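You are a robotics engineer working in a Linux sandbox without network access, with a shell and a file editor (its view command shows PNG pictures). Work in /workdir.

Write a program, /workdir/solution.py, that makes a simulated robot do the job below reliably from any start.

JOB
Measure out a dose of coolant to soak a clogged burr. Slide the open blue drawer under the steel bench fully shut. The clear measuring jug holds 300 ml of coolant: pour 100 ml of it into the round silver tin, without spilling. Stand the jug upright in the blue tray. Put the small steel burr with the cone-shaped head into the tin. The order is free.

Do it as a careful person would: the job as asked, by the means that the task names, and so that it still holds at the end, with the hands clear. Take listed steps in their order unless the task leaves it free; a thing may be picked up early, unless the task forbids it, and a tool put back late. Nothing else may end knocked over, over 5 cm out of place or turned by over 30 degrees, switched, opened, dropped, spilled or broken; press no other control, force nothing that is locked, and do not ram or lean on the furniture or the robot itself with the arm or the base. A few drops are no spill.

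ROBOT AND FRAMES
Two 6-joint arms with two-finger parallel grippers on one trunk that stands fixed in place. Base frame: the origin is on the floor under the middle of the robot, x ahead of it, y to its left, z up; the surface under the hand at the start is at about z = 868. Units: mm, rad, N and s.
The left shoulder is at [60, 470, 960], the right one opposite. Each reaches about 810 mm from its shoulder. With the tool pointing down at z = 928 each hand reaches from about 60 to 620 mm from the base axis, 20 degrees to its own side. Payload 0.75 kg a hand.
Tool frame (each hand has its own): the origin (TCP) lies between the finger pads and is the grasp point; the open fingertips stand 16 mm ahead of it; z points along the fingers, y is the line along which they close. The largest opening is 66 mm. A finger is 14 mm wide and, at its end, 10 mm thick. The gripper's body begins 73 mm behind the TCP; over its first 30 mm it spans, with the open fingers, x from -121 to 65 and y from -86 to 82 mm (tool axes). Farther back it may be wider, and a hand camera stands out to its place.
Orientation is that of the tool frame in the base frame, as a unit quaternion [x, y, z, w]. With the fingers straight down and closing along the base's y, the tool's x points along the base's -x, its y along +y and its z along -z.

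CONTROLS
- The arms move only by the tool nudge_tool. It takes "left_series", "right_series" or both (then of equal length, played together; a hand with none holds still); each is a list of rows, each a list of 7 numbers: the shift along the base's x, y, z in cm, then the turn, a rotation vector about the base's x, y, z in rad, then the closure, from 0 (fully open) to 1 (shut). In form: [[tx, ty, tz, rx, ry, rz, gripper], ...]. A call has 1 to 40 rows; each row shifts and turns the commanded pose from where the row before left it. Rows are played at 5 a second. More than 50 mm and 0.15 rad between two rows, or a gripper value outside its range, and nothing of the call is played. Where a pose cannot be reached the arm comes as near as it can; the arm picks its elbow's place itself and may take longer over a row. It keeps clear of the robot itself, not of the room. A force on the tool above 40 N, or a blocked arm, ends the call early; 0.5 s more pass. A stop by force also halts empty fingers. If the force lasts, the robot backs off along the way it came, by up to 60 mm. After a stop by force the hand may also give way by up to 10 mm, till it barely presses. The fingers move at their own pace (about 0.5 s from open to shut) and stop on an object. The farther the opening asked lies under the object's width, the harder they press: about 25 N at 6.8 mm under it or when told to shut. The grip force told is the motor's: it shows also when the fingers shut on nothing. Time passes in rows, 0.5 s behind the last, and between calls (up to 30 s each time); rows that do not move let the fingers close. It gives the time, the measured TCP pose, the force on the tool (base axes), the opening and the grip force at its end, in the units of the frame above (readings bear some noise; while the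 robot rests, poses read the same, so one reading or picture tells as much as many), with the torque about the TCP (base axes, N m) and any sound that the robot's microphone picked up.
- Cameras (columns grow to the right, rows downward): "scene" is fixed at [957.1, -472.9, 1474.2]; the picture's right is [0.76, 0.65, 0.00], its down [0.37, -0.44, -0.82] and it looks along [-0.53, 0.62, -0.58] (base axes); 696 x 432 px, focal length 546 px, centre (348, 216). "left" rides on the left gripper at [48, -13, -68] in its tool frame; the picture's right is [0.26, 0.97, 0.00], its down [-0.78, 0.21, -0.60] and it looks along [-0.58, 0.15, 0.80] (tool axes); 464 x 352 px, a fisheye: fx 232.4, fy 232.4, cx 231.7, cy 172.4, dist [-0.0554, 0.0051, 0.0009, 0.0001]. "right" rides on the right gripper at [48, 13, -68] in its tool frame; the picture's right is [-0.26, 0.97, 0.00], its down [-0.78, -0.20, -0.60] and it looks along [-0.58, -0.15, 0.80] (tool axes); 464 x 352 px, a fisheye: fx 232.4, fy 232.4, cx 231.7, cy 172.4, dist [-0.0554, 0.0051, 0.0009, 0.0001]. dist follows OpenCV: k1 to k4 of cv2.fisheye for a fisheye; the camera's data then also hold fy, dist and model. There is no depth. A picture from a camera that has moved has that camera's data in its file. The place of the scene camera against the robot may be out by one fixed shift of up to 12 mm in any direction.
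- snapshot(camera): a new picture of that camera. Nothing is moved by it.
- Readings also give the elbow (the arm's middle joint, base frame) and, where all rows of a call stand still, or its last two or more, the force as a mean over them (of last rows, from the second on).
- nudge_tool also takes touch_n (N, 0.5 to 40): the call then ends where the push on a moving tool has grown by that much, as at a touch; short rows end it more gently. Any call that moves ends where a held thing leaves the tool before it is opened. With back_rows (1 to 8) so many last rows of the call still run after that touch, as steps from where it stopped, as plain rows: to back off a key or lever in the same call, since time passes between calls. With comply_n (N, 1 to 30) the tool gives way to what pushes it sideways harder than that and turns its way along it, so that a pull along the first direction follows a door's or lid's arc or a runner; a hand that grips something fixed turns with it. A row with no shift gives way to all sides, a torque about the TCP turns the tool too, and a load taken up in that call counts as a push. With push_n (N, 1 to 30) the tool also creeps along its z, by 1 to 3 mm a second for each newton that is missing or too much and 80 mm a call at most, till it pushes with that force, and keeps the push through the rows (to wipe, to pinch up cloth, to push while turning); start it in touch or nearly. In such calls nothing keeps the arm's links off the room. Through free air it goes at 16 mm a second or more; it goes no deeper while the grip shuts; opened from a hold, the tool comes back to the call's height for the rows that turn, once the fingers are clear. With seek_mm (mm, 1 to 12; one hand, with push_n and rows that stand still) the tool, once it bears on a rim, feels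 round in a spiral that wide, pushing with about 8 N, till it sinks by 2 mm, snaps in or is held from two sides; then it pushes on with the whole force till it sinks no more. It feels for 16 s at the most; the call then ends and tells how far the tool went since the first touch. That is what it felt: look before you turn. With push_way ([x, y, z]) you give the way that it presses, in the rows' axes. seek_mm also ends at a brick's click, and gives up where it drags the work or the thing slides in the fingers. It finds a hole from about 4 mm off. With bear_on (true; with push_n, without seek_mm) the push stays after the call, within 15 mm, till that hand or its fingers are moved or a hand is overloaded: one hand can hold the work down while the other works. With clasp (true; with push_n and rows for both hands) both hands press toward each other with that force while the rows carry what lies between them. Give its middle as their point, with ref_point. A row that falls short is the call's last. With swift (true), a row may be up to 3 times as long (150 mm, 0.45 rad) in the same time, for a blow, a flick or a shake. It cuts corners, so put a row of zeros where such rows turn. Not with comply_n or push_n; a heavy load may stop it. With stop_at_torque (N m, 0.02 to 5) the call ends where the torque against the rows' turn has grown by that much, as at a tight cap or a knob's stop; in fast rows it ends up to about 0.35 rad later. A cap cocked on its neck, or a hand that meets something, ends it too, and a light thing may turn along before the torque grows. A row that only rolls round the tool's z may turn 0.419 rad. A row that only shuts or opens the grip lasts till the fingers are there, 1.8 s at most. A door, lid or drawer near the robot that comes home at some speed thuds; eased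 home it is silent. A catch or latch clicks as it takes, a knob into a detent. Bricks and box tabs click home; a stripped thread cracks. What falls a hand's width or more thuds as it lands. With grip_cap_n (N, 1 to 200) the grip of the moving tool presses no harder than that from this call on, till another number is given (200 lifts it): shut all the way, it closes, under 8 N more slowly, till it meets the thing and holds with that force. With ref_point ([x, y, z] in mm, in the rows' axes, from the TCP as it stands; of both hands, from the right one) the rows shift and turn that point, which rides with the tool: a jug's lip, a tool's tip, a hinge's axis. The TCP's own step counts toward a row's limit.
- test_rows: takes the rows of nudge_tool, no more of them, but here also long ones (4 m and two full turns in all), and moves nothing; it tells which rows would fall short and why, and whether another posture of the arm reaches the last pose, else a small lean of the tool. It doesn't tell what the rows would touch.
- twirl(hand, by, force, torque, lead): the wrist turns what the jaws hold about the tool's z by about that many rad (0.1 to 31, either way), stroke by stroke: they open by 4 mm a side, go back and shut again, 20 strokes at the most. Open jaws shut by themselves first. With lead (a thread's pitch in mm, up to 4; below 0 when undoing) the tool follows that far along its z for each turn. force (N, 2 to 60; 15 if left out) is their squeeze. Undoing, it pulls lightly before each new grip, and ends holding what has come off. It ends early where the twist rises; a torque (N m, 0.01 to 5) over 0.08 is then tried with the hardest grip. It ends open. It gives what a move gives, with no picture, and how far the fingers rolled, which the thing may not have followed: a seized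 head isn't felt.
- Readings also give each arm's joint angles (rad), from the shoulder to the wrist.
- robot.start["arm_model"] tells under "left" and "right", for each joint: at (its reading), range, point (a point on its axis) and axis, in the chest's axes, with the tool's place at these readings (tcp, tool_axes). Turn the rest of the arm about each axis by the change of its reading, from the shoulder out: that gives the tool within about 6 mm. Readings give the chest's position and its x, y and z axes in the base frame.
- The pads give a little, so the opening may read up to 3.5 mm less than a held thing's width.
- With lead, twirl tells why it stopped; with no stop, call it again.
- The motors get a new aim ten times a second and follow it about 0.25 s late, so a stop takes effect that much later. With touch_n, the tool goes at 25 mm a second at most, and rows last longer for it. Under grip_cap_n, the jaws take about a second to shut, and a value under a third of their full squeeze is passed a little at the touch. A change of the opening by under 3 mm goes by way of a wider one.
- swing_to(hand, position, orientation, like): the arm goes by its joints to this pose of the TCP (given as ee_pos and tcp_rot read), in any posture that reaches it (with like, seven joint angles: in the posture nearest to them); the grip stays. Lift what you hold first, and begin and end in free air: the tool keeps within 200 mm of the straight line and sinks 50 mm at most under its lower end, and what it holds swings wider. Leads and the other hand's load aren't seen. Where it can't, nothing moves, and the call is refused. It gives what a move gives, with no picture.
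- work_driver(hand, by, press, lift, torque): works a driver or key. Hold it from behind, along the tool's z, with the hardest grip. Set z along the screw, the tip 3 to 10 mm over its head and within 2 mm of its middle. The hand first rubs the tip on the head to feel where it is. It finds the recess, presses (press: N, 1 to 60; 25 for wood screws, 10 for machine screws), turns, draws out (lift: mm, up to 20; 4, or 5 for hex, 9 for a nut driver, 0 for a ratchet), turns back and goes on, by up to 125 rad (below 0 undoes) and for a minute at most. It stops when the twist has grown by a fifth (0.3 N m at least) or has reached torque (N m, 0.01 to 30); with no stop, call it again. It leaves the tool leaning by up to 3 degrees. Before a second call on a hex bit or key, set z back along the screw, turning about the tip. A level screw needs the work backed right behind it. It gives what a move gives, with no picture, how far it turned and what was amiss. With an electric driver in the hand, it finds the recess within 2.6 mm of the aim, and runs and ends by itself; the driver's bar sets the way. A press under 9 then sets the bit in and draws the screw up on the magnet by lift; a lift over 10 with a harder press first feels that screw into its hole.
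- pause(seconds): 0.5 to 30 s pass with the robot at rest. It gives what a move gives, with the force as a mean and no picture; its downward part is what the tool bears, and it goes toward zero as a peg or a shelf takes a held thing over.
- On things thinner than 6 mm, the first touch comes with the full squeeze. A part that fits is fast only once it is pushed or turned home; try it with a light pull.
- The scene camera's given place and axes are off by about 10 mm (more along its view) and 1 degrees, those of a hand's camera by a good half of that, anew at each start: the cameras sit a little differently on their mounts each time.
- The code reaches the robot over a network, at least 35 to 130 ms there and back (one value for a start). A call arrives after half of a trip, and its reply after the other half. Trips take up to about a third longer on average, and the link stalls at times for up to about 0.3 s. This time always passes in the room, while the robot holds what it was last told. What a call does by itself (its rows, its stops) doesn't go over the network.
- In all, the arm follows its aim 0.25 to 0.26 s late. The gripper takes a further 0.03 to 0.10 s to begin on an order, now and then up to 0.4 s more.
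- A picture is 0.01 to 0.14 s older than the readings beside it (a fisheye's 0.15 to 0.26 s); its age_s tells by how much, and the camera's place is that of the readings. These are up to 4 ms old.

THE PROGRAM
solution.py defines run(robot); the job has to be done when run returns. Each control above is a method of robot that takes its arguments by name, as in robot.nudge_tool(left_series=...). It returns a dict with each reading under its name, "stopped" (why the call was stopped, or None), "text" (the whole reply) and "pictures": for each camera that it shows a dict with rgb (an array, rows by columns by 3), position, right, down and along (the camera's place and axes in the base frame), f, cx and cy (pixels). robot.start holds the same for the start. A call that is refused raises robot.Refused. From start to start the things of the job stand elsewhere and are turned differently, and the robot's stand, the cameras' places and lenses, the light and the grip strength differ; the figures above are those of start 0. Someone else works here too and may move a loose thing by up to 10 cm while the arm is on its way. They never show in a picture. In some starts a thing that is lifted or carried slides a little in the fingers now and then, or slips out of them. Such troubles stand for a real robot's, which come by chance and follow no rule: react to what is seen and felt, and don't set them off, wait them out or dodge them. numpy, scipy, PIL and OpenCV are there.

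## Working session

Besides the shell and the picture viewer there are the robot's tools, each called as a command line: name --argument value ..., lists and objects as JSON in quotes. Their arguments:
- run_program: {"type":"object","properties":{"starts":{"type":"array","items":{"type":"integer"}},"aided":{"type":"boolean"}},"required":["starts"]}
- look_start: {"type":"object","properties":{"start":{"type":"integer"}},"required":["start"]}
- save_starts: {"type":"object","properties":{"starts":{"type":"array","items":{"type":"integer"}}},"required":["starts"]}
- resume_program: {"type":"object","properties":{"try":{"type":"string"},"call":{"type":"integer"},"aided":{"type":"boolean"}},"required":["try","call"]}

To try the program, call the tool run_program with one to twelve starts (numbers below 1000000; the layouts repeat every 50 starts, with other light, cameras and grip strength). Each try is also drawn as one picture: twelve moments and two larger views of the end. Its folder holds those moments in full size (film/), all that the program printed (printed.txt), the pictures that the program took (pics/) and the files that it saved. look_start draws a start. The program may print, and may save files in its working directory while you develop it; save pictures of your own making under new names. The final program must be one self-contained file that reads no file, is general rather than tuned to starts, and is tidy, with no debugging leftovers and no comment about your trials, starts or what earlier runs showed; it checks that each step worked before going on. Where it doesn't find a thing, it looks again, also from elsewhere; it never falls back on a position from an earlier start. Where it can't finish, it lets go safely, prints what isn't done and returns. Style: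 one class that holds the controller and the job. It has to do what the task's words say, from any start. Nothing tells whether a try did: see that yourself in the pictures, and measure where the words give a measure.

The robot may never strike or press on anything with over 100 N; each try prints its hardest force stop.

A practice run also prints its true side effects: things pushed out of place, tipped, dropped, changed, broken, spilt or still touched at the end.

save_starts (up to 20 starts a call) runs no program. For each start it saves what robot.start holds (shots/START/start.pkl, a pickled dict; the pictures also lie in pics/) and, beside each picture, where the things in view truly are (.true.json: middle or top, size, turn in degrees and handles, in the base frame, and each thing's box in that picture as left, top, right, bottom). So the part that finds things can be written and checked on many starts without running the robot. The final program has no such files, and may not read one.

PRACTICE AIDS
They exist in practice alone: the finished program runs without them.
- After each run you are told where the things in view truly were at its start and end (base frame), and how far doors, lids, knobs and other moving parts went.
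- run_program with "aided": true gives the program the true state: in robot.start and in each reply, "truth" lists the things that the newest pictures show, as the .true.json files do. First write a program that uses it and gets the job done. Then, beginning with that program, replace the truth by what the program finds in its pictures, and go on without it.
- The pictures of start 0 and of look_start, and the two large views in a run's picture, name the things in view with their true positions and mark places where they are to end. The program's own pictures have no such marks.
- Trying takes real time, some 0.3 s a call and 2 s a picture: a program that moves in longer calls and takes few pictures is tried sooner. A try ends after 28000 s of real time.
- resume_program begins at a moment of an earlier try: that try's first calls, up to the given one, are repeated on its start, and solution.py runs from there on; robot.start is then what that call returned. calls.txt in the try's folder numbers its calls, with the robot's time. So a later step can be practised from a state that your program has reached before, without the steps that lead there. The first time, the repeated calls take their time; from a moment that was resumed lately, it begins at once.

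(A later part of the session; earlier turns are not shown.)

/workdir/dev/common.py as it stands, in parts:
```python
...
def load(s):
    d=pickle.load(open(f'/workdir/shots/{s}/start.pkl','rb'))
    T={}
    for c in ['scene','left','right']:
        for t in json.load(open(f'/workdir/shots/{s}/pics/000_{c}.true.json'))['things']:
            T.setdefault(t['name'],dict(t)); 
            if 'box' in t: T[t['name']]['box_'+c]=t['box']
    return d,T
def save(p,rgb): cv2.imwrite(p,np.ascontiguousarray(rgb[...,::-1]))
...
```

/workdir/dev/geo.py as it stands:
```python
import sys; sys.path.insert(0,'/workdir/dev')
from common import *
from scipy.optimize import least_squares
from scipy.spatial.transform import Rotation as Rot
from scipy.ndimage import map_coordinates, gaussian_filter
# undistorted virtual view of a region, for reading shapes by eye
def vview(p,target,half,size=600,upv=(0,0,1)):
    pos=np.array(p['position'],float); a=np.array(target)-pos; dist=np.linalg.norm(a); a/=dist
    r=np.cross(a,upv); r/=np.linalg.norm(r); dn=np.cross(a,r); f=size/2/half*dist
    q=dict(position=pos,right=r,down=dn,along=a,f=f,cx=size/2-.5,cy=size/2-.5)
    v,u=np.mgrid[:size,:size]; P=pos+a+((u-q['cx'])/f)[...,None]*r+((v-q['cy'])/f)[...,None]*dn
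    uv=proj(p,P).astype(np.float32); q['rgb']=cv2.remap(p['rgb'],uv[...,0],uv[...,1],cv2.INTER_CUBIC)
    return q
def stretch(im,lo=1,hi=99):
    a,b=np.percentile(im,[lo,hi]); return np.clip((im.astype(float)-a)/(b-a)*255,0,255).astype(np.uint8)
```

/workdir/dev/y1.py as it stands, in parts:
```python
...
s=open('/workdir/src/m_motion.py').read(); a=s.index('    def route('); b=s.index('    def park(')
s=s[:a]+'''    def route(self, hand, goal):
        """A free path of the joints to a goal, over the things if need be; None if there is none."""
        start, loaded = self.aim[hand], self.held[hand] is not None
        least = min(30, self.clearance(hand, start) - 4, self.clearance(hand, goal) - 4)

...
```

run_program --starts '[1003,2009,3020,4024,5029,6031,7032,8036,9037,10013,11004,12039]' --aided false

```text
start 1003: the program ran to its end; ended at 533 s after 344 calls; force stops 0; side effects: none; picture: runs/037_start1003/film.png
truly, at the start (base frame, mm): left bench drawer middle [491.0, 100.0, 780.0], slid to 60.0 (shut 0.0, open 360.0); measuring jug middle [637.0, -110.0, 952.0], turned 135.0 degrees; offcut tin middle [552.0, -318.0, 905.0], turned -86.0 degrees; raw tray top [670.0, 243.0, 884.0], turned 161.0 degrees; cone burr middle [513.0, -400.0, 885.0], turned -90.0 degrees; hex key middle [440.0, -30.0, 751.0], turned -90.0 degrees
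truly, at the end (base frame, mm): left bench drawer middle [551.0, 100.0, 780.0], slid to -0.0 (shut 0.0, open 360.0); measuring jug middle [660.0, 199.0, 956.0], turned 172.0 degrees; offcut tin middle [622.0, -261.0, 905.0], turned -89.0 degrees; raw tray top [670.0, 243.0, 884.0], turned 161.0 degrees
truly, parts that move: left bench drawer slides from 0 (shut) to 360 (open) mm: 60 at the start, -0 to 60 on the way, -0 at the end; right bench drawer slides from 0 (shut) to 360 (open) mm: 0 at the start, 0 to 0 on the way, 0 at the end; bleed button slides from 0 (shut) to 4 (open) mm: -0 at the start, -0 to -0 on the way, -0 at the end; main air valve turns from 0 (shut) to 90 (open) degrees: 0 at the start, 0 to 0 on the way, 0 at the end
Done; the tin holds about 101 ml.

start 2009: the program ran to its end; ended at 542 s after 313 calls; force stops 0; side effects: none; picture: runs/037_start2009/film.png
truly, at the start (base frame, mm): left bench drawer middle [491.0, 200.0, 780.0], slid to 60.0 (shut 0.0, open 360.0); measuring jug middle [671.0, -66.0, 952.0], turned 5.0 degrees; offcut tin middle [598.0, -239.0, 905.0], turned -3.0 degrees; raw tray top [574.0, 250.0, 884.0], turned 146.0 degrees; cone burr middle [513.0, -300.0, 885.0], turned -90.0 degrees; hex key middle [440.0, 70.0, 751.0], turned -90.0 degrees; blue parts tray middle [574.0, 250.0, 900.0], turned 146.0 degrees
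truly, at the end (base frame, mm): left bench drawer middle [551.0, 200.0, 780.0], slid to -0.0 (shut 0.0, open 360.0); measuring jug middle [568.0, 238.0, 956.0], turned 173.0 degrees; offcut tin middle [596.0, -241.0, 905.0], turned -3.0 degrees; raw tray top [574.0, 250.0, 884.0], turned 146.0 degrees; blue parts tray middle [574.0, 250.0, 900.0], turned 146.0 degrees
truly, parts that move: left bench drawer slides from 0 (shut) to 360 (open) mm: 60 at the start, -0 to 60 on the way, -0 at the end; right bench drawer slides from 0 (shut) to 360 (open) mm: 0 at the start, 0 to 0 on the way, 0 at the end; near spindle switch turns from 0 (shut) to 80 (open) degrees: 0 at the start, 0 to 0 on the way, 0 at the end
Done; the tin holds about 96 ml.

start 3020: the program ran to its end; ended at 458 s after 295 calls; force stops 0; side effects: none; picture: runs/037_start3020/film.png
truly, at the start (base frame, mm): left bench drawer middle [491.0, 200.0, 780.0], slid to 60.0 (shut 0.0, open 360.0); measuring jug middle [485.0, -60.0, 952.0], turned -97.0 degrees; offcut tin middle [548.0, -224.0, 905.0], turned 9.0 degrees; raw tray top [655.0, 312.0, 884.0], turned 95.0 degrees; cone burr middle [513.0, -300.0, 885.0], turned -90.0 degrees; hex key middle [440.0, 70.0, 751.0], turned -90.0 degrees
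truly, at the end (base frame, mm): left bench drawer middle [551.0, 200.0, 780.0], slid to -0.0 (shut 0.0, open 360.0); measuring jug middle [663.0, 234.0, 956.0], turned 128.0 degrees; offcut tin middle [548.0, -224.0, 905.0], turned 9.0 degrees; raw tray top [655.0, 312.0, 884.0], turned 95.0 degrees; blue parts tray middle [655.0, 312.0, 900.0], turned 95.0 degrees
truly, parts that move: left bench drawer slides from 0 (shut) to 360 (open) mm: 60 at the start, -0 to 60 on the way, -0 at the end; right bench drawer slides from 0 (shut) to 360 (open) mm: 0 at the start, 0 to 0 on the way, 0 at the end; bleed button slides from 0 (shut) to 4 (open) mm: -0 at the start, -0 to -0 on the way, -0 at the end; main air valve turns from 0 (shut) to 90 (open) degrees: 0 at the start, 0 to 0 on the way, 0 at the end
Done; the tin holds about 102 ml.

start 4024: the program ran to its end; ended at 501 s after 328 calls; force stops 0; side effects: none; picture: runs/037_start4024/film.png
truly, at the start (base frame, mm): left bench drawer middle [491.0, 200.0, 780.0], slid to 60.0 (shut 0.0, open 360.0); measuring jug middle [653.0, -55.0, 952.0], turned -85.0 degrees; offcut tin middle [520.0, -220.0, 905.0], turned 3.0 degrees; raw tray top [718.0, 283.0, 884.0], turned -93.0 degrees; cone burr middle [513.0, -300.0, 885.0], turned -90.0 degrees; hex key middle [440.0, 70.0, 751.0], turned -90.0 degrees
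truly, at the end (base frame, mm): left bench drawer middle [551.0, 200.0, 780.0], slid to -0.0 (shut 0.0, open 360.0); measuring jug middle [741.0, 272.0, 956.0], turned 148.0 degrees; offcut tin middle [522.0, -220.0, 905.0], turned 3.0 degrees; raw tray top [718.0, 283.0, 884.0], turned -93.0 degrees
truly, parts that move: left bench drawer slides from 0 (shut) to 360 (open) mm: 60 at the start, -0 to 60 on the way, -0 at the end; right bench drawer slides from 0 (shut) to 360 (open) mm: 0 at the start, 0 to 0 on the way, 0 at the end; bleed button slides from 0 (shut) to 4 (open) mm: -0 at the start, -0 to -0 on the way, -0 at the end; main air valve turns from 0 (shut) to 90 (open) degrees: 0 at the start, 0 to 0 on the way, 0 at the end; pressure knob turns from 0 (shut) to 160 (open) degrees: 120 at the start, 120 to 120 on the way, 120 at the end
Done; the tin holds about 97 ml.

start 5029: the program ran to its end; ended at 599 s after 375 calls; force stops 0; side effects: none; picture: runs/037_start5029/film.png
truly, at the start (base frame, mm): left bench drawer middle [491.0, 200.0, 780.0], slid to 60.0 (shut 0.0, open 360.0); measuring jug middle [493.0, -38.0, 952.0], turned 89.0 degrees; offcut tin middle [599.0, -228.0, 905.0], turned 105.0 degrees; raw tray top [575.0, 323.0, 884.0], turned 112.0 degrees; cone burr middle [513.0, -300.0, 885.0], turned -90.0 degrees; hex key middle [440.0, 70.0, 751.0], turned -90.0 degrees; blue parts tray middle [575.0, 323.0, 900.0], turned 112.0 degrees
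truly, at the end (base frame, mm): left bench drawer middle [551.0, 200.0, 780.0], slid to -0.0 (shut 0.0, open 360.0); measuring jug middle [579.0, 300.0, 956.0], turned 145.0 degrees; offcut tin middle [599.0, -228.0, 905.0], turned 105.0 degrees; raw tray top [575.0, 323.0, 884.0], turned 112.0 degrees; blue parts tray middle [575.0, 323.0, 900.0], turned 112.0 degrees
truly, parts that move: left bench drawer slides from 0 (shut) to 360 (open) mm: 60 at the start, -0 to 60 on the way, -0 at the end; right bench drawer slides from 0 (shut) to 360 (open) mm: 0 at the start, 0 to 0 on the way, 0 at the end
Done; the tin holds about 98 ml.

start 6031: the program ran to its end; ended at 514 s after 318 calls; force stops 0; side effects: none; picture: runs/037_start6031/film.png
truly, at the start (base frame, mm): left bench drawer middle [441.0, 200.0, 780.0], slid to 60.0 (shut 0.0, open 360.0); measuring jug middle [475.0, -27.0, 952.0], turned 22.0 degrees; offcut tin middle [528.0, -203.0, 905.0], turned 165.0 degrees; raw tray top [660.0, 340.0, 884.0], turned 81.0 degrees; cone burr middle [463.0, -300.0, 885.0], turned -90.0 degrees; hex key middle [390.0, 70.0, 751.0], turned -90.0 degrees
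truly, at the end (base frame, mm): left bench drawer middle [501.0, 200.0, 780.0], slid to -0.0 (shut 0.0, open 360.0); measuring jug middle [662.0, 282.0, 956.0], turned 107.0 degrees; offcut tin middle [528.0, -203.0, 905.0], turned 165.0 degrees; raw tray top [660.0, 340.0, 884.0], turned 81.0 degrees; blue parts tray middle [660.0, 340.0, 900.0], turned 81.0 degrees; plug gauge middle [670.0, -475.0, 887.0], turned -70.0 degrees
truly, parts that move: left bench drawer slides from 0 (shut) to 360 (open) mm: 60 at the start, -0 to 60 on the way, -0 at the end; right bench drawer slides from 0 (shut) to 360 (open) mm: 0 at the start, 0 to 0 on the way, 0 at the end; bleed button slides from 0 (shut) to 4 (open) mm: -0 at the start, -0 to -0 on the way, -0 at the end; pressure knob turns from 0 (shut) to 160 (open) degrees: 120 at the start, 120 to 120 on the way, 120 at the end; main air valve turns from 0 (shut) to 90 (open) degrees: 0 at the start, 0 to 0 on the way, 0 at the end
Done; the tin holds about 101 ml.

start 7032: the program ran to its end; ended at 517 s after 329 calls; force stops 0; side effects: none; picture: runs/037_start7032/film.png
truly, at the start (base frame, mm): left bench drawer middle [491.0, 200.0, 780.0], slid to 60.0 (shut 0.0, open 360.0); measuring jug middle [516.0, -114.0, 952.0], turned -175.0 degrees; offcut tin middle [623.0, -293.0, 905.0], turned -93.0 degrees; raw tray top [578.0, 282.0, 884.0], turned 27.0 degrees; cone burr middle [513.0, -300.0, 885.0], turned -90.0 degrees; hex key middle [440.0, 70.0, 751.0], turned -90.0 degrees; blue parts tray middle [578.0, 282.0, 900.0], turned 27.0 degrees
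truly, at the end (base frame, mm): left bench drawer middle [551.0, 200.0, 780.0], slid to -0.0 (shut 0.0, open 360.0); measuring jug middle [540.0, 209.0, 956.0], turned -153.0 degrees; offcut tin middle [617.0, -294.0, 905.0], turned -91.0 degrees; raw tray top [578.0, 282.0, 884.0], turned 27.0 degrees; blue parts tray middle [578.0, 282.0, 900.0], turned 27.0 degrees
truly, parts that move: left bench drawer slides from 0 (shut) to 360 (open) mm: 60 at the start, -0 to 60 on the way, -0 at the end; right bench drawer slides from 0 (shut) to 360 (open) mm: 0 at the start, 0 to 0 on the way, 0 at the end; near spindle switch turns from 0 (shut) to 80 (open) degrees: 0 at the start, 0 to 0 on the way, 0 at the end
Done; the tin holds about 96 ml.

start 8036: the program ran to its end; ended at 579 s after 365 calls; force stops 0; side effects: none; picture: runs/037_start8036/film.png
truly, at the start (base frame, mm): left bench drawer middle [491.0, 150.0, 780.0], slid to 60.0 (shut 0.0, open 360.0); measuring jug middle [691.0, -85.0, 952.0], turned 173.0 degrees; offcut tin middle [519.0, -258.0, 905.0], turned -35.0 degrees; raw tray top [659.0, 286.0, 884.0], turned -162.0 degrees; cone burr middle [513.0, -350.0, 885.0], turned -90.0 degrees; hex key middle [440.0, 20.0, 751.0], turned -90.0 degrees
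truly, at the end (base frame, mm): left bench drawer middle [551.0, 150.0, 780.0], slid to -0.0 (shut 0.0, open 360.0); measuring jug middle [638.0, 277.0, 956.0], turned -162.0 degrees; offcut tin middle [608.0, -285.0, 905.0], turned -32.0 degrees; raw tray top [659.0, 286.0, 884.0], turned -162.0 degrees
truly, parts that move: left bench drawer slides from 0 (shut) to 360 (open) mm: 60 at the start, -0 to 60 on the way, -0 at the end; right bench drawer slides from 0 (shut) to 360 (open) mm: 0 at the start, 0 to 0 on the way, 0 at the end
Done; the tin holds about 99 ml.

start 9037: the program ran to its end; ended at 603 s after 403 calls; force stops 0; side effects: none; picture: runs/037_start9037/film.png
truly, at the start (base frame, mm): left bench drawer middle [441.0, 150.0, 780.0], slid to 60.0 (shut 0.0, open 360.0); measuring jug middle [581.0, -52.0, 952.0], turned 164.0 degrees; offcut tin middle [475.0, -218.0, 905.0], turned -16.0 degrees; raw tray top [586.0, 260.0, 884.0], turned -25.0 degrees; cone burr middle [463.0, -350.0, 885.0], turned -90.0 degrees; hex key middle [390.0, 20.0, 751.0], turned -90.0 degrees; blue parts tray middle [586.0, 260.0, 900.0], turned -25.0 degrees
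truly, at the end (base frame, mm): left bench drawer middle [501.0, 150.0, 780.0], slid to -0.0 (shut 0.0, open 360.0); measuring jug middle [588.0, 242.0, 956.0], turned -175.0 degrees; offcut tin middle [474.0, -218.0, 905.0], turned -16.0 degrees; raw tray top [586.0, 260.0, 884.0], turned -25.0 degrees; blue parts tray middle [586.0, 260.0, 900.0], turned -25.0 degrees; plug gauge middle [670.0, -525.0, 887.0], turned -70.0 degrees
truly, parts that move: left bench drawer slides from 0 (shut) to 360 (open) mm: 60 at the start, -0 to 60 on the way, -0 at the end; right bench drawer slides from 0 (shut) to 360 (open) mm: 0 at the start, 0 to 0 on the way, 0 at the end; near spindle switch turns from 0 (shut) to 80 (open) degrees: 0 at the start, 0 to 0 on the way, 0 at the end
Trouble in trying to stand the jug in the tray: there is no free way for the jug
Done; the tin holds about 100 ml.

start 10013: the program ran to its end; ended at 591 s after 363 calls; force stops 1, the hardest at 40 N; side effects: none; picture: runs/037_start10013/film.png
truly, at the start (base frame, mm): left bench drawer middle [541.0, 150.0, 780.0], slid to 60.0 (shut 0.0, open 360.0); measuring jug middle [713.0, -116.0, 952.0], turned -5.0 degrees; offcut tin middle [605.0, -274.0, 905.0], turned -178.0 degrees; raw tray top [784.0, 258.0, 884.0], turned -145.0 degrees; cone burr middle [563.0, -350.0, 885.0], turned -90.0 degrees; hex key middle [490.0, 20.0, 751.0], turned -90.0 degrees
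truly, at the end (base frame, mm): left bench drawer middle [601.0, 150.0, 780.0], slid to -0.0 (shut 0.0, open 360.0); measuring jug middle [725.0, 216.0, 956.0], turned 173.0 degrees; offcut tin middle [605.0, -274.0, 905.0], turned -178.0 degrees; raw tray top [784.0, 258.0, 884.0], turned -145.0 degrees
truly, parts that move: left bench drawer slides from 0 (shut) to 360 (open) mm: 60 at the start, -0 to 60 on the way, -0 at the end; right bench drawer slides from 0 (shut) to 360 (open) mm: 0 at the start, 0 to 0 on the way, 0 at the end; bleed button slides from 0 (shut) to 4 (open) mm: -0 at the start, -0 to -0 on the way, -0 at the end; main air valve turns from 0 (shut) to 90 (open) degrees: 0 at the start, 0 to 0 on the way, 0 at the end
Done; the tin holds about 101 ml.

start 11004: the program ran to its end; ended at 519 s after 348 calls; force stops 0; side effects: none; picture: runs/037_start11004/film.png
truly, at the start (base frame, mm): left bench drawer middle [441.0, 150.0, 780.0], slid to 60.0 (shut 0.0, open 360.0); measuring jug middle [583.0, -90.0, 952.0], turned 157.0 degrees; offcut tin middle [519.0, -284.0, 905.0], turned -86.0 degrees; raw tray top [581.0, 272.0, 884.0], turned 69.0 degrees; cone burr middle [463.0, -350.0, 885.0], turned -90.0 degrees; hex key middle [390.0, 20.0, 751.0], turned -90.0 degrees; blue parts tray middle [581.0, 272.0, 900.0], turned 69.0 degrees; index card middle [665.0, -270.0, 881.0], turned -96.0 degrees
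truly, at the end (base frame, mm): left bench drawer middle [501.0, 150.0, 780.0], slid to -0.0 (shut 0.0, open 360.0); measuring jug middle [575.0, 259.0, 956.0], turned -141.0 degrees; offcut tin middle [519.0, -286.0, 905.0], turned -86.0 degrees; raw tray top [581.0, 272.0, 884.0], turned 69.0 degrees; blue parts tray middle [581.0, 272.0, 900.0], turned 69.0 degrees; plug gauge middle [670.0, -525.0, 887.0], turned -70.0 degrees
truly, parts that move: left bench drawer slides from 0 (shut) to 360 (open) mm: 60 at the start, -0 to 60 on the way, -0 at the end; right bench drawer slides from 0 (shut) to 360 (open) mm: 0 at the start, 0 to 0 on the way, 0 at the end; near spindle switch turns from 0 (shut) to 80 (open) degrees: 0 at the start, 0 to 0 on the way, 0 at the end
Done; the tin holds about 97 ml.

start 12039: the program ran to its end; ended at 556 s after 363 calls; force stops 0; side effects: none; picture: runs/037_start12039/film.png
truly, at the start (base frame, mm): left bench drawer middle [441.0, 150.0, 780.0], slid to 60.0 (shut 0.0, open 360.0); measuring jug middle [452.0, -30.0, 952.0], turned 71.0 degrees; offcut tin middle [569.0, -337.0, 905.0], turned 4.0 degrees; raw tray top [636.0, 256.0, 884.0], turned -173.0 degrees; cone burr middle [463.0, -350.0, 885.0], turned -90.0 degrees; hex key middle [390.0, 20.0, 751.0], turned -90.0 degrees; spanner middle [500.0, 130.0, 754.0], turned 6.0 degrees
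truly, at the end (base frame, mm): left bench drawer middle [501.0, 150.0, 780.0], slid to -0.0 (shut 0.0, open 360.0); measuring jug middle [615.0, 241.0, 956.0], turned -150.0 degrees; offcut tin middle [569.0, -337.0, 905.0], turned 4.0 degrees; raw tray top [636.0, 256.0, 884.0], turned -173.0 degrees; plug gauge middle [670.0, -525.0, 887.0], turned -70.0 degrees; blue parts tray middle [636.0, 256.0, 900.0], turned -173.0 degrees
truly, parts that move: left bench drawer slides from 0 (shut) to 360 (open) mm: 60 at the start, -0 to 60 on the way, -0 at the end; right bench drawer slides from 0 (shut) to 360 (open) mm: 0 at the start, 0 to 0 on the way, 0 at the end; near spindle switch turns from 0 (shut) to 80 (open) degrees: 0 at the start, 0 to 0 on the way, 0 at the end; far spindle switch turns from 0 (shut) to 80 (open) degrees: 0 at the start, 0 to 0 on the way, 0 at the end; bleed button slides from 0 (shut) to 4 (open) mm: -0 at the start, -0 to -0 on the way, -0 at the end; main air valve turns from 0 (shut) to 90 (open) degrees: 0 at the start, 0 to 0 on the way, 0 at the end; pressure knob turns from 0 (shut) to 160 (open) degrees: 120 at the start, 120 to 120 on the way, 120 at the end
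Done; the tin holds about 103 ml.
```

```bash
cd /workdir; cmp solution.py dev/final_036.py && echo same; cd dev; python k10.py 037 '{"1003":[622,-261],"2009":[596,-241],"3020":[548,-224],"4024":[522,-220],"5029":[599,-228],"6031":[528,-203],"7032":[617,-294],"8036":[608,-285],"9037":[474,-218],"10013":[605,-274],"11004":[519,-286],"12039":[569,-337]}'; ls -la a.png; cat k10.py; ls ../runs | grep 037
```

```text
same
-rw-r--r-- 1 agent agent 1518431 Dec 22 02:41 a.png
from vis import *
import glob,json,re
from PIL import Image
TIN=json.loads(sys.argv[2]); cols=[]
def pic(f): return dict(json.load(open(f[:-4]+'.json')),rgb=np.array(Image.open(f).convert('RGB')))
def crop(v,p,half):
    c=project(v,p).astype(int); im=np.pad(v['rgb'],((99,99),(99,99),(0,0)))[c[1]+99-half:c[1]+99+half,c[0]+99-half:c[0]+99+half]; return cv2.resize(im,(150,150),interpolation=cv2.INTER_CUBIC)
for s,xy in TIN.items():
    r='/workdir/runs/%s_start%s'%(sys.argv[1],s); tin=np.array([*xy,880.]); F=sorted(glob.glob(r+'/pics/*_*t.png')); J={f:json.load(open(f[:-4]+'.json')) for f in F}
    pos=lambda f:np.array(J[f]['position'])
    # last left picture of the longest run of left pictures from one place = last gauge picture
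    Ls=[f for f in F if 'left' in f]; same=lambda a,b:np.linalg.norm(pos(a)-pos(b))<3
    gs=[f for a,b,f in zip(Ls,Ls[1:],Ls[2:]) if same(a,f) and same(b,f) and np.linalg.norm(pos(f)-tin)<420]; g=gs[-1]
    top=[f for f in F if 'right' in f and f<g and np.hypot(*(pos(f)-tin)[:2])<55 and 170<pos(f)[2]-880<260]
    firstleft=[f for f in Ls if same(f,g)][0]; b=[f for f in top if f<firstleft]
    b=min(b,key=lambda f:abs(pos(f)[2]-1080)+np.hypot(*(pos(f)-tin)[:2]))
    vb,vg=make_view(pic(b)),make_view(pic(g)); pb=find_tin(vb,tin,60)[0]; pg=find_tin(vg,tin,60)[0]
    end=cv2.resize(np.array(Image.open(sorted(glob.glob(r+'/film/*.png'))[-1]).convert('RGB')),(300,186),interpolation=cv2.INTER_AREA)
    t=np.ascontiguousarray(np.vstack([np.hstack([crop(vb,pb[0]+10*UP,75),crop(vg,pg[0]+25*UP,55)]),end])); cv2.putText(t,'start %s'%s,(3,166),0,0.5,(255,255,0),1,cv2.LINE_AA); cols.append(t)
while len(cols)%4: cols.append(0*cols[0])
Image.fromarray(np.vstack([np.hstack(cols[k:k+4]) for k in range(0,len(cols),4)])).save('a.png')
037_start10013
037_start1003
037_start11004
037_start12039
037_start2009
037_start3020
037_start4024
037_start5029
037_start6031
037_start7032
037_start8036
037_start9037
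```

View /workdir/dev/a.png

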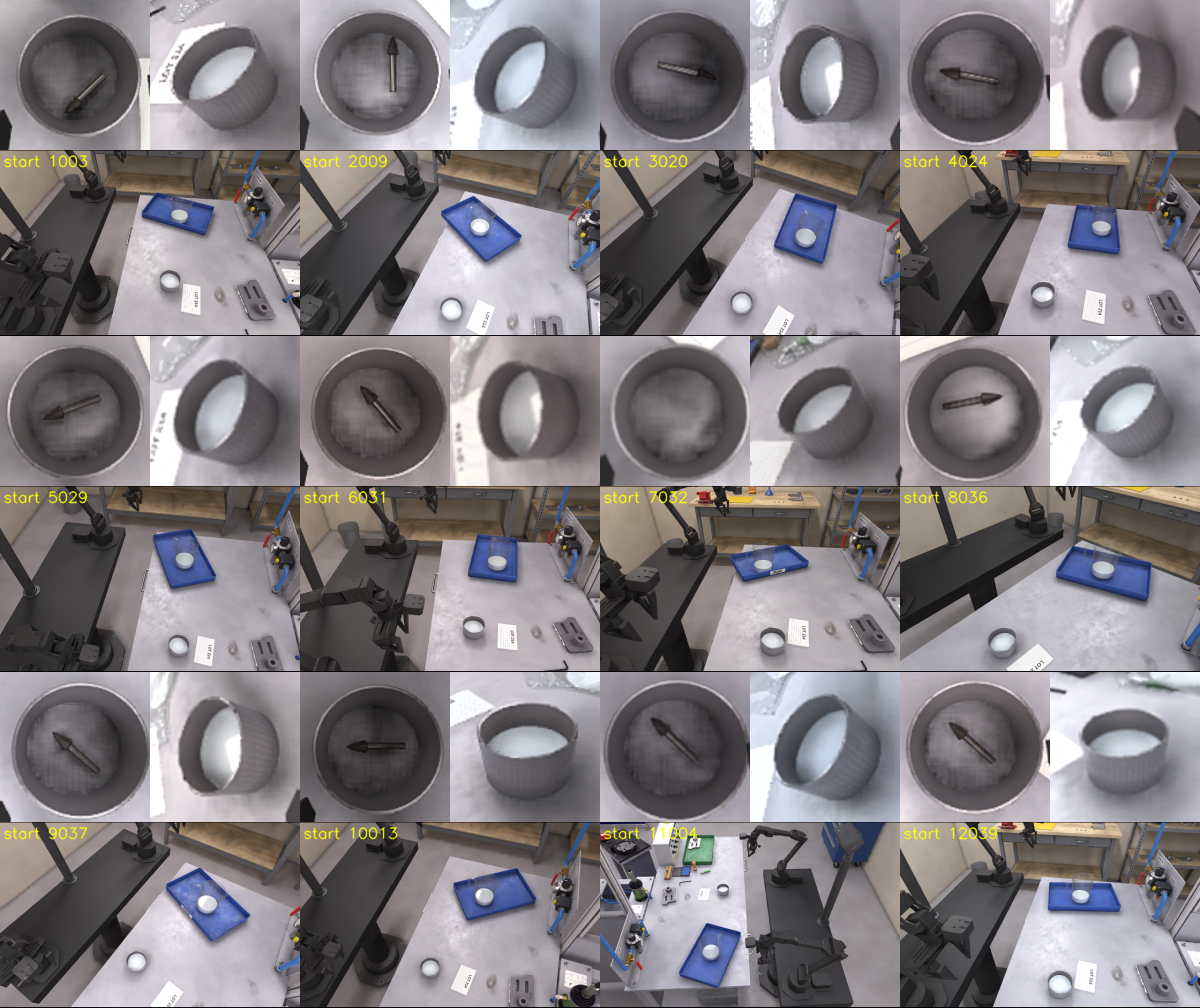

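```bash
cd /workdir; ls runs/037_start1003; cat runs/037_start1003/printed.txt; echo; cat runs/037_start8036/printed.txt; echo; cat runs/037_start10013/printed.txt; sed -n 35,55p runs/037_start10013/calls.txt | cut -c1-260
```

```text
calls.txt
film
film.png
pics
printed.txt
solution.py
Done; the tin holds about 101 ml.

Done; the tin holds about 99 ml.

Done; the tin holds about 101 ml.
35 83.5 s nudge_tool
36 85.5 s nudge_tool
37 87.5 s nudge_tool
38 89.5 s nudge_tool
39 91.5 s nudge_tool
40 93.6 s nudge_tool
41 95.6 s nudge_tool
42 97.6 s nudge_tool
43 99.6 s nudge_tool
44 101.5 s nudge_tool
45 103.6 s nudge_tool
46 105.7 s nudge_tool
47 106.5 s swing_to
48 112.9 s nudge_tool
49 114.9 s nudge_tool
50 116.3 s nudge_tool
51 120.5 s nudge_tool
52 120.6 s snapshot
53 125.6 s nudge_tool
54 128.8 s nudge_tool
55 128.9 s snapshot
```

```bash
cd /workdir/dev; cat > k11.py <<'E'
from vis import *
import glob,json
from PIL import Image
def pic(f): return dict(json.load(open(f[:-4]+'.json')),rgb=np.array(Image.open(f).convert('RGB')))
r='/workdir/runs/'+sys.argv[1]; cam=sys.argv[2]
F=sorted(glob.glob(r+'/pics/*_%s.png'%cam)); T=[]
lo,hi=int(sys.argv[3]),int(sys.argv[4])
for f in F:
    n=int(f.split('/')[-1][:3])
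    if not lo<=n<=hi: continue
    p=pic(f); im=np.ascontiguousarray(cv2.resize(p['rgb'],(348,264),interpolation=cv2.INTER_AREA))
    cv2.putText(im,'%d %s'%(n,np.round(p['position']).astype(int)),(3,16),0,0.5,(255,255,0),1,cv2.LINE_AA); T.append(im)
print(len(T))
while len(T)%4: T.append(0*T[0])
Image.fromarray(np.vstack([np.hstack(T[k:k+4]) for k in range(0,len(T),4)])).save('a.png')
E
ls ../runs/037_start7032/pics | grep png | tr '\n' ' '; python k11.py 037_start7032 right 0 40
```

```text
000_left.png 000_right.png 000_scene.png 006_right.png 009_right.png 011_right.png 016_left.png 018_left.png 021_left.png 023_left.png 026_left.png 027_scene.png 029_left.png 031_left.png 067_left.png 071_right.png 073_right.png 078_right.png 098_right.png 100_right.png 102_right.png 104_right.png 106_right.png 114_right.png 134_right.png 141_right.png 145_right.png 149_right.png 155_right.png 158_right.png 160_right.png 163_right.png 165_right.png 167_right.png 170_right.png 172_right.png 174_right.png 176_right.png 178_right.png 180_right.png 183_left.png 184_left.png 188_left.png 189_right.png 191_right.png 193_right.png 196_right.png 198_right.png 202_left.png 203_right.png 205_right.png 207_right.png 209_right.png 212_right.png 216_left.png 217_right.png 219_right.png 221_right.png 223_right.png 225_right.png 230_left.png 231_right.png 233_right.png 235_right.png 237_right.png 239_right.png 244_left.png 245_right.png 247_right.png 249_right.png 251_right.png 253_right.png 257_left.png 258_left.png 259_left.png 260_right.png 265_right.png 267_right.png 269_right.png 271_right.png 274_right.png 276_right.png 278_right.png 280_right.png 282_right.png 284_right.png 288_right.png 303_left.png 305_left.png 307_left.png 308_scene.png 311_left.png 314_left.png 320_left.png 323_left.png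 325_left.png 327_left.png 329_left.png 331_left.png 333_left.png 335_left.png 337_left.png 339_left.png 341_left.png 344_left.png 345_scene.png 360_left.png 363_left.png 365_left.png 366_scene.png 4
```

```bash
cd /workdir/dev; python k11.py 037_start7032 right 70 166
```

```text
18
```

View /workdir/dev/a.png

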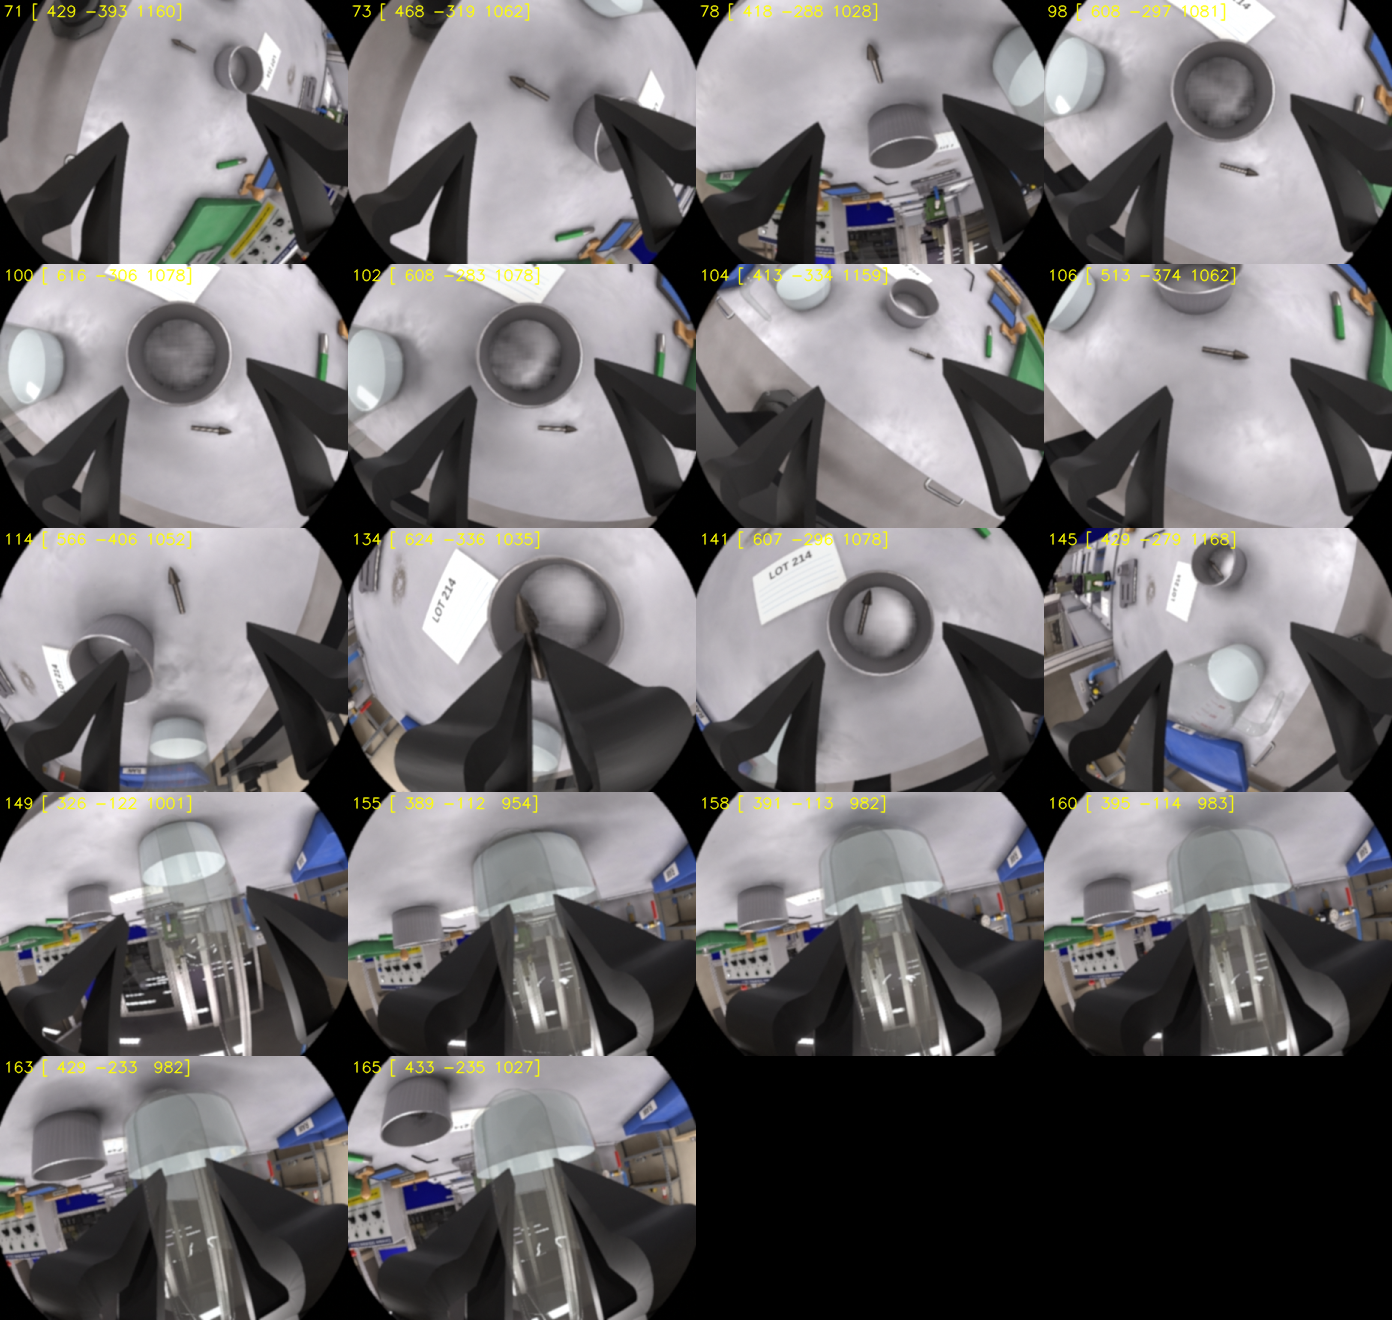

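```bash
cd /workdir; grep -n "def " solution.py | sed -n 1,200p; sed -n 68,142p runs/037_start7032/calls.txt | tr '\n' ';'
```

```text
28:def turn(vector):
32:def turn_of(matrix):
36:def about_y(a):
41:def about_z(a):
46:def heading(a):
50:def bearing(v):
54:def wrap(a):
58:def unit(v):
62:def tool_axes(azimuth, lean, roll=0.0):
67:def compose(a, b):
72:def invert(a):
76:def shifted(pose, by):
80:def blend(a, b, t):
101:def chain(hand, q):
116:def forward(hand, q):
120:def inverse(hand, pose):
138:def leeway(q):
146:def hoisted(hand, q, height):
155:def stairs(path):
160:    def jams(k):
178:def trace(hand, poses, q):
189:def joint_line(a, b):
193:def straight(a, b, step=20.0, twist=0.12):
198:def wrist_of(tool):
202:def swung(hand, tool, out, waist, yaw):
208:def swing(hand, start, goal, bulge):
213:    def polar(tool):
234:def placed(balls, pose):
238:def arm_balls(hand, q, opening):
246:def gap(balls, *beyond):
252:def gap_to(balls, name, pose):
266:def blur(image, sigma):
270:def make_view(picture):
289:def project(view, points):
300:def sample(image, pixels):
307:def across(view, points, tangents):
314:def agreement(edges, pixels, normals):
320:def fit(view, outline, pose, spread, reaches=(6, 4, 3, 2, 1.5, 1.2)):
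349:def match(view, outline, pose):
356:def arc(radius, z, start=0.0, end=2 * np.pi, count=48):
362:def line(a, b, count):
367:def joined(parts):
373:def finger_outline(eye=None):
380:def flanks(eye, foot, top, height, count):
391:def mount_error(view, tool):
402:def cover_fingers(view, tool, opening):
412:def tin_outline(eye):
416:def bore(level):
420:def level_of(volume):
425:def jug_body(eye, level):
430:def handle_bar(eye):
441:def jug_handle(eye):
450:def held_outline(eye):
463:def wet_outline(up, volume):
473:def jug_outline(eye, level):
481:def bench_grid(near, span, step):
485:def peaks(places, score, count, apart):
494:def ring_means(view, channel, places, radii, z):
504:def find_round(view, outline, radius, z, near, span, prior):
511:    def best_fit(poses):
526:def find_tin(view, near, span):
527:    def not_coolant(places):
533:def find_jug(view, near, span, level):
534:    def greenish(places):
540:def turn_scores(view, pose):
555:def fit_held(view, outline, pose):
559:def held_fits(view, taken, outline_for, pitches, heights):
573:def slid_far(held, taken):
577:def find_held(view, taken, last, up, volume):
582:    def wet(axes):
593:def find_burr(view, near, span, allowed, wall=np.inf):
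624:def paint(view):
635:def find_tray(views):
653:def find_edge(view, front):
665:def find_drawer(view):
681:def dose_in(view, tin):
688:    def middle(weight):
706:def handle_grip(lean, height, firmness):
713:def rim_grips(lean, depth, ahead, firmness):
729:def way_in(hand, grip, tool):
738:def burden(hold, q):
745:def upright(pose):
750:def leaning(place, tilt):
756:def sunk(tool, held):
763:def best_of(choices, least, lack):
771:def pouring(tin, way, roll, tilt):
779:def tilt_step(lacking, gain):
791:    def __init__(self, robot):
817:    def call(self, control, **arguments):
822:    def joints(self, hand):
825:    def pose(self, hand):
830:    def width(self, hand):
833:    def holds_jug(self, hand):
836:    def lag(self, hand, q, way):
849:    def play(self, hand, poses):
863:    def follow(self, hand, path, speed=100.0, learn=True):
889:    def reach(self, hand, goal, speed):
895:    def settle(self, hand, tolerance=2.0, rounds=4):
903:    def resync(self, hand):
911:    def move(self, hand, pose, speed=100.0, learn=True):
918:    def feel(self, hand, way, farthest, behind, speed):
928:    def ease_off(self, hand):
933:    def set_grip(self, hand, opening):
939:    def balls(self, hand, q, opening=None):
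945:    def room(self, balls, ignore=()):
950:    def clearance(self, hand, q, ignore=(), opening=None, other=None):
957:    def route(self, hand, goal):
962:        def free(a, b):
965:        def raised(q, rise):
977:    def travel(self, hand, goal):
989:    def park(self, hand):
994:    def look(self, camera):
997:    def mend(self, camera, picture):
1010:    def place_camera(self, hand, view):
1014:    def note(self, hand, view, name, seen):
1041:    def forget(self, name):
1048:    def lookout(self, hand, target, azimuth, elevation, distance, other=None):
1060:    def view_of(self, hand, target, aside, elevation, distance, other=None):
1071:    def search(self, view, name, span):
1077:    def spot(self, hand, view, name):
1093:    def sure_of_turn(self):
1098:    def locate(self, hand, names, times=1):
1114:    def locate_for(self, hand, names):
1121:    def tray_from_scene(self):
1126:    def locate_tray(self):
1141:    def survey(self):
1160:    def see_drawer(self, near):
1171:    def ways_to_push(self, front):
1185:    def push_drawer(self, front, firmly):
1198:    def shut_drawer(self):
1215:    def burr_in(self, view, near, span):
1219:        def allowed(places):
1226:    def locate_burr(self, near):
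1237:    def burr_grip(self, burr, bite):
1239:        def choices():
1249:    def holds_burr(self):
1252:    def take_burr(self, burr, bite):
1274:    def ways_into_tin(self, burr):
1284:    def drop_burr(self, burr):
1303:    def burr_lies_in_tin(self):
1312:    def lay_burr_back(self, tool):
1319:    def put_burr(self):
1342:    def weight(self):
1345:    def hold_at(self, hand, grip, q):
1352:    def access(self, hand, grip, tool):
1361:    def ease(self, hand, tool):
1369:    def room_on_bench(self, place):
1372:    def too_deep(self, place):
1375:    def room_in_tray(self, place):
1381:    def rated(self, taker, places):
1394:    def bench_places(self, taker):
1400:    def swung_places(self, hold, start, taker):
1406:    def courses(self, hold, start, goal):
1416:    def ways_to_carry(self, hold, start, place):
1439:    def ways_to_slide(self, hold, start, place):
1448:    def best_stand(self, hold, start, places, tries):
1450:        def handy(place):
1461:    def best_grip(self, taker):
1463:        def misses(tool):
1484:    def see_hold(self):
1508:    def last_look(self, hand):
1515:    def take_jug(self, hand, grip):
1535:    def release(self, place):
1547:    def carry(self, place):
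1560:    def put_jug(self, place):
1572:    def stand_down(self):
1581:        def merit(shift):
1588:        def reachable(shift):
1598:    def stand_for(self, taker):
1613:    def fetch(self, taker):
1628:    def tipped(self, way, roll, tilt):
1632:    def ways_to_pour(self):
1645:    def tip(self, way, roll, start, end, speed):
1650:    def gauge(self, tin):
1662:    def pitch(self):
1666:    def instalment(self, way, roll, rest, peak):
1676:    def instalments(self, way, roll, tin):
1701:    def pour_dose(self):
1727:    def tray_places(self):
1737:    def jug_in_tray(self):
1743:    def carry_to_tray(self):
1755:    def stow_jug(self):
1767:    def recover(self):
1775:    def let_go(self):
1783:    def attempt(self, task, step, times):
1796:    def work(self):
1806:def run(robot):
68 135.8 s nudge_tool;69 136.8 s nudge_tool;70 137.9 s nudge_tool;71 138.7 s nudge_tool;72 140.0 s nudge_tool;73 141.4 s nudge_tool;74 143.4 s nudge_tool;75 144.8 s nudge_tool;76 149.7 s nudge_tool;77 149.8 s snapshot;78 151.0 s nudge_tool;79 151.1 s snapshot;80 152.4 s nudge_tool;81 152.5 s snapshot;82 154.8 s nudge_tool;83 154.9 s snapshot;84 157.3 s nudge_tool;85 157.4 s snapshot;86 166.3 s nudge_tool;87 167.5 s nudge_tool;88 168.4 s nudge_tool;89 169.2 s nudge_tool;90 170.1 s nudge_tool;91 171.0 s nudge_tool;92 171.1 s snapshot;93 172.5 s nudge_tool;94 173.3 s nudge_tool;95 175.2 s nudge_tool;96 176.8 s nudge_tool;97 177.9 s nudge_tool;98 178.9 s nudge_tool;99 180.0 s nudge_tool;100 181.0 s nudge_tool;101 181.9 s nudge_tool;102 183.2 s nudge_tool;103 184.6 s nudge_tool;104 186.7 s nudge_tool;105 188.2 s nudge_tool;106 189.0 s nudge_tool;107 189.8 s nudge_tool;108 190.7 s nudge_tool;109 191.5 s nudge_tool;110 191.6 s snapshot;111 194.6 s nudge_tool;112 195.8 s nudge_tool;113 197.9 s nudge_tool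;114 199.3 s nudge_tool;115 201.4 s nudge_tool;116 201.5 s snapshot;117 202.5 s nudge_tool;118 205.6 s nudge_tool;119 205.7 s snapshot;120 206.8 s nudge_tool;121 213.8 s nudge_tool;122 214.7 s nudge_tool;123 214.8 s snapshot;124 215.9 s nudge_tool;125 217.5 s nudge_tool;126 220.0 s nudge_tool;127 221.4 s nudge_tool;128 221.6 s snapshot;129 222.9 s nudge_tool;130 224.7 s nudge_tool;131 224.8 s snapshot;132 226.4 s nudge_tool;133 226.5 s snapshot;134 232.0 s nudge_tool;135 232.2 s snapshot;136 235.2 s nudge_tool;137 235.4 s snapshot;138 241.0 s nudge_tool;139 241.1 s snapshot;140 244.8 s nudge_tool;141 244.9 s snapshot;142 247.2 s nudge_tool;
```

```bash
cd /workdir; for r in runs/036_* runs/037_*; do echo "$r calls=$(wc -l < $r/calls.txt) t=$(tail -1 $r/calls.txt | cut -d' ' -f2) :: $(cat $r/printed.txt | tr '\n' '|')"; done
```

```text
runs/036_start40 calls=332 t=513.5 :: Done; the tin holds about 96 ml.|
runs/036_start41 calls=344 t=501.1 :: Done; the tin holds about 105 ml.|
runs/036_start42 calls=318 t=485.6 :: Done; the tin holds about 95 ml.|
runs/036_start43 calls=429 t=615.2 :: Trouble in trying to stand the jug in the tray: the jug has slid far in the fingers|Trouble in trying to stand the jug in the tray: the jug has slid far in the fingers|Done; the tin holds about 101 ml.|
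runs/036_start44 calls=331 t=503.5 :: Trouble in trying to pour the dose: the jug has slid far in the fingers|Done; the tin holds about 97 ml.|
runs/036_start45 calls=368 t=526.3 :: Done; the tin holds about 95 ml.|
runs/036_start46 calls=381 t=576.2 :: Done; the tin holds about 96 ml.|
runs/036_start47 calls=389 t=586.7 :: Trouble in trying to pour the dose: there is no free way for the jug|Done; the tin holds about 99 ml.|
runs/036_start48 calls=362 t=550.0 :: Done; the tin holds about 100 ml.|
runs/036_start49 calls=318 t=502.8 :: Done; the tin holds about 96 ml.|
runs/037_start10013 calls=363 t=591.2 :: Done; the tin holds about 101 ml.|
runs/037_start1003 calls=344 t=532.7 :: Done; the tin holds about 101 ml.|
runs/037_start11004 calls=348 t=518.6 :: Done; the tin holds about 97 ml.|
runs/037_start12039 calls=363 t=555.9 :: Done; the tin holds about 103 ml.|
runs/037_start2009 calls=313 t=541.4 :: Done; the tin holds about 96 ml.|
runs/037_start3020 calls=295 t=458.3 :: Done; the tin holds about 102 ml.|
runs/037_start4024 calls=328 t=500.7 :: Done; the tin holds about 97 ml.|
runs/037_start5029 calls=375 t=598.6 :: Done; the tin holds about 98 ml.|
runs/037_start6031 calls=318 t=514.0 :: Done; the tin holds about 101 ml.|
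runs/037_start7032 calls=329 t=516.8 :: Done; the tin holds about 96 ml.|
runs/037_start8036 calls=365 t=579.2 :: Done; the tin holds about 99 ml.|
runs/037_start9037 calls=403 t=602.7 :: Trouble in trying to stand the jug in the tray: there is no free way for the jug|Done; the tin holds about 100 ml.|
```

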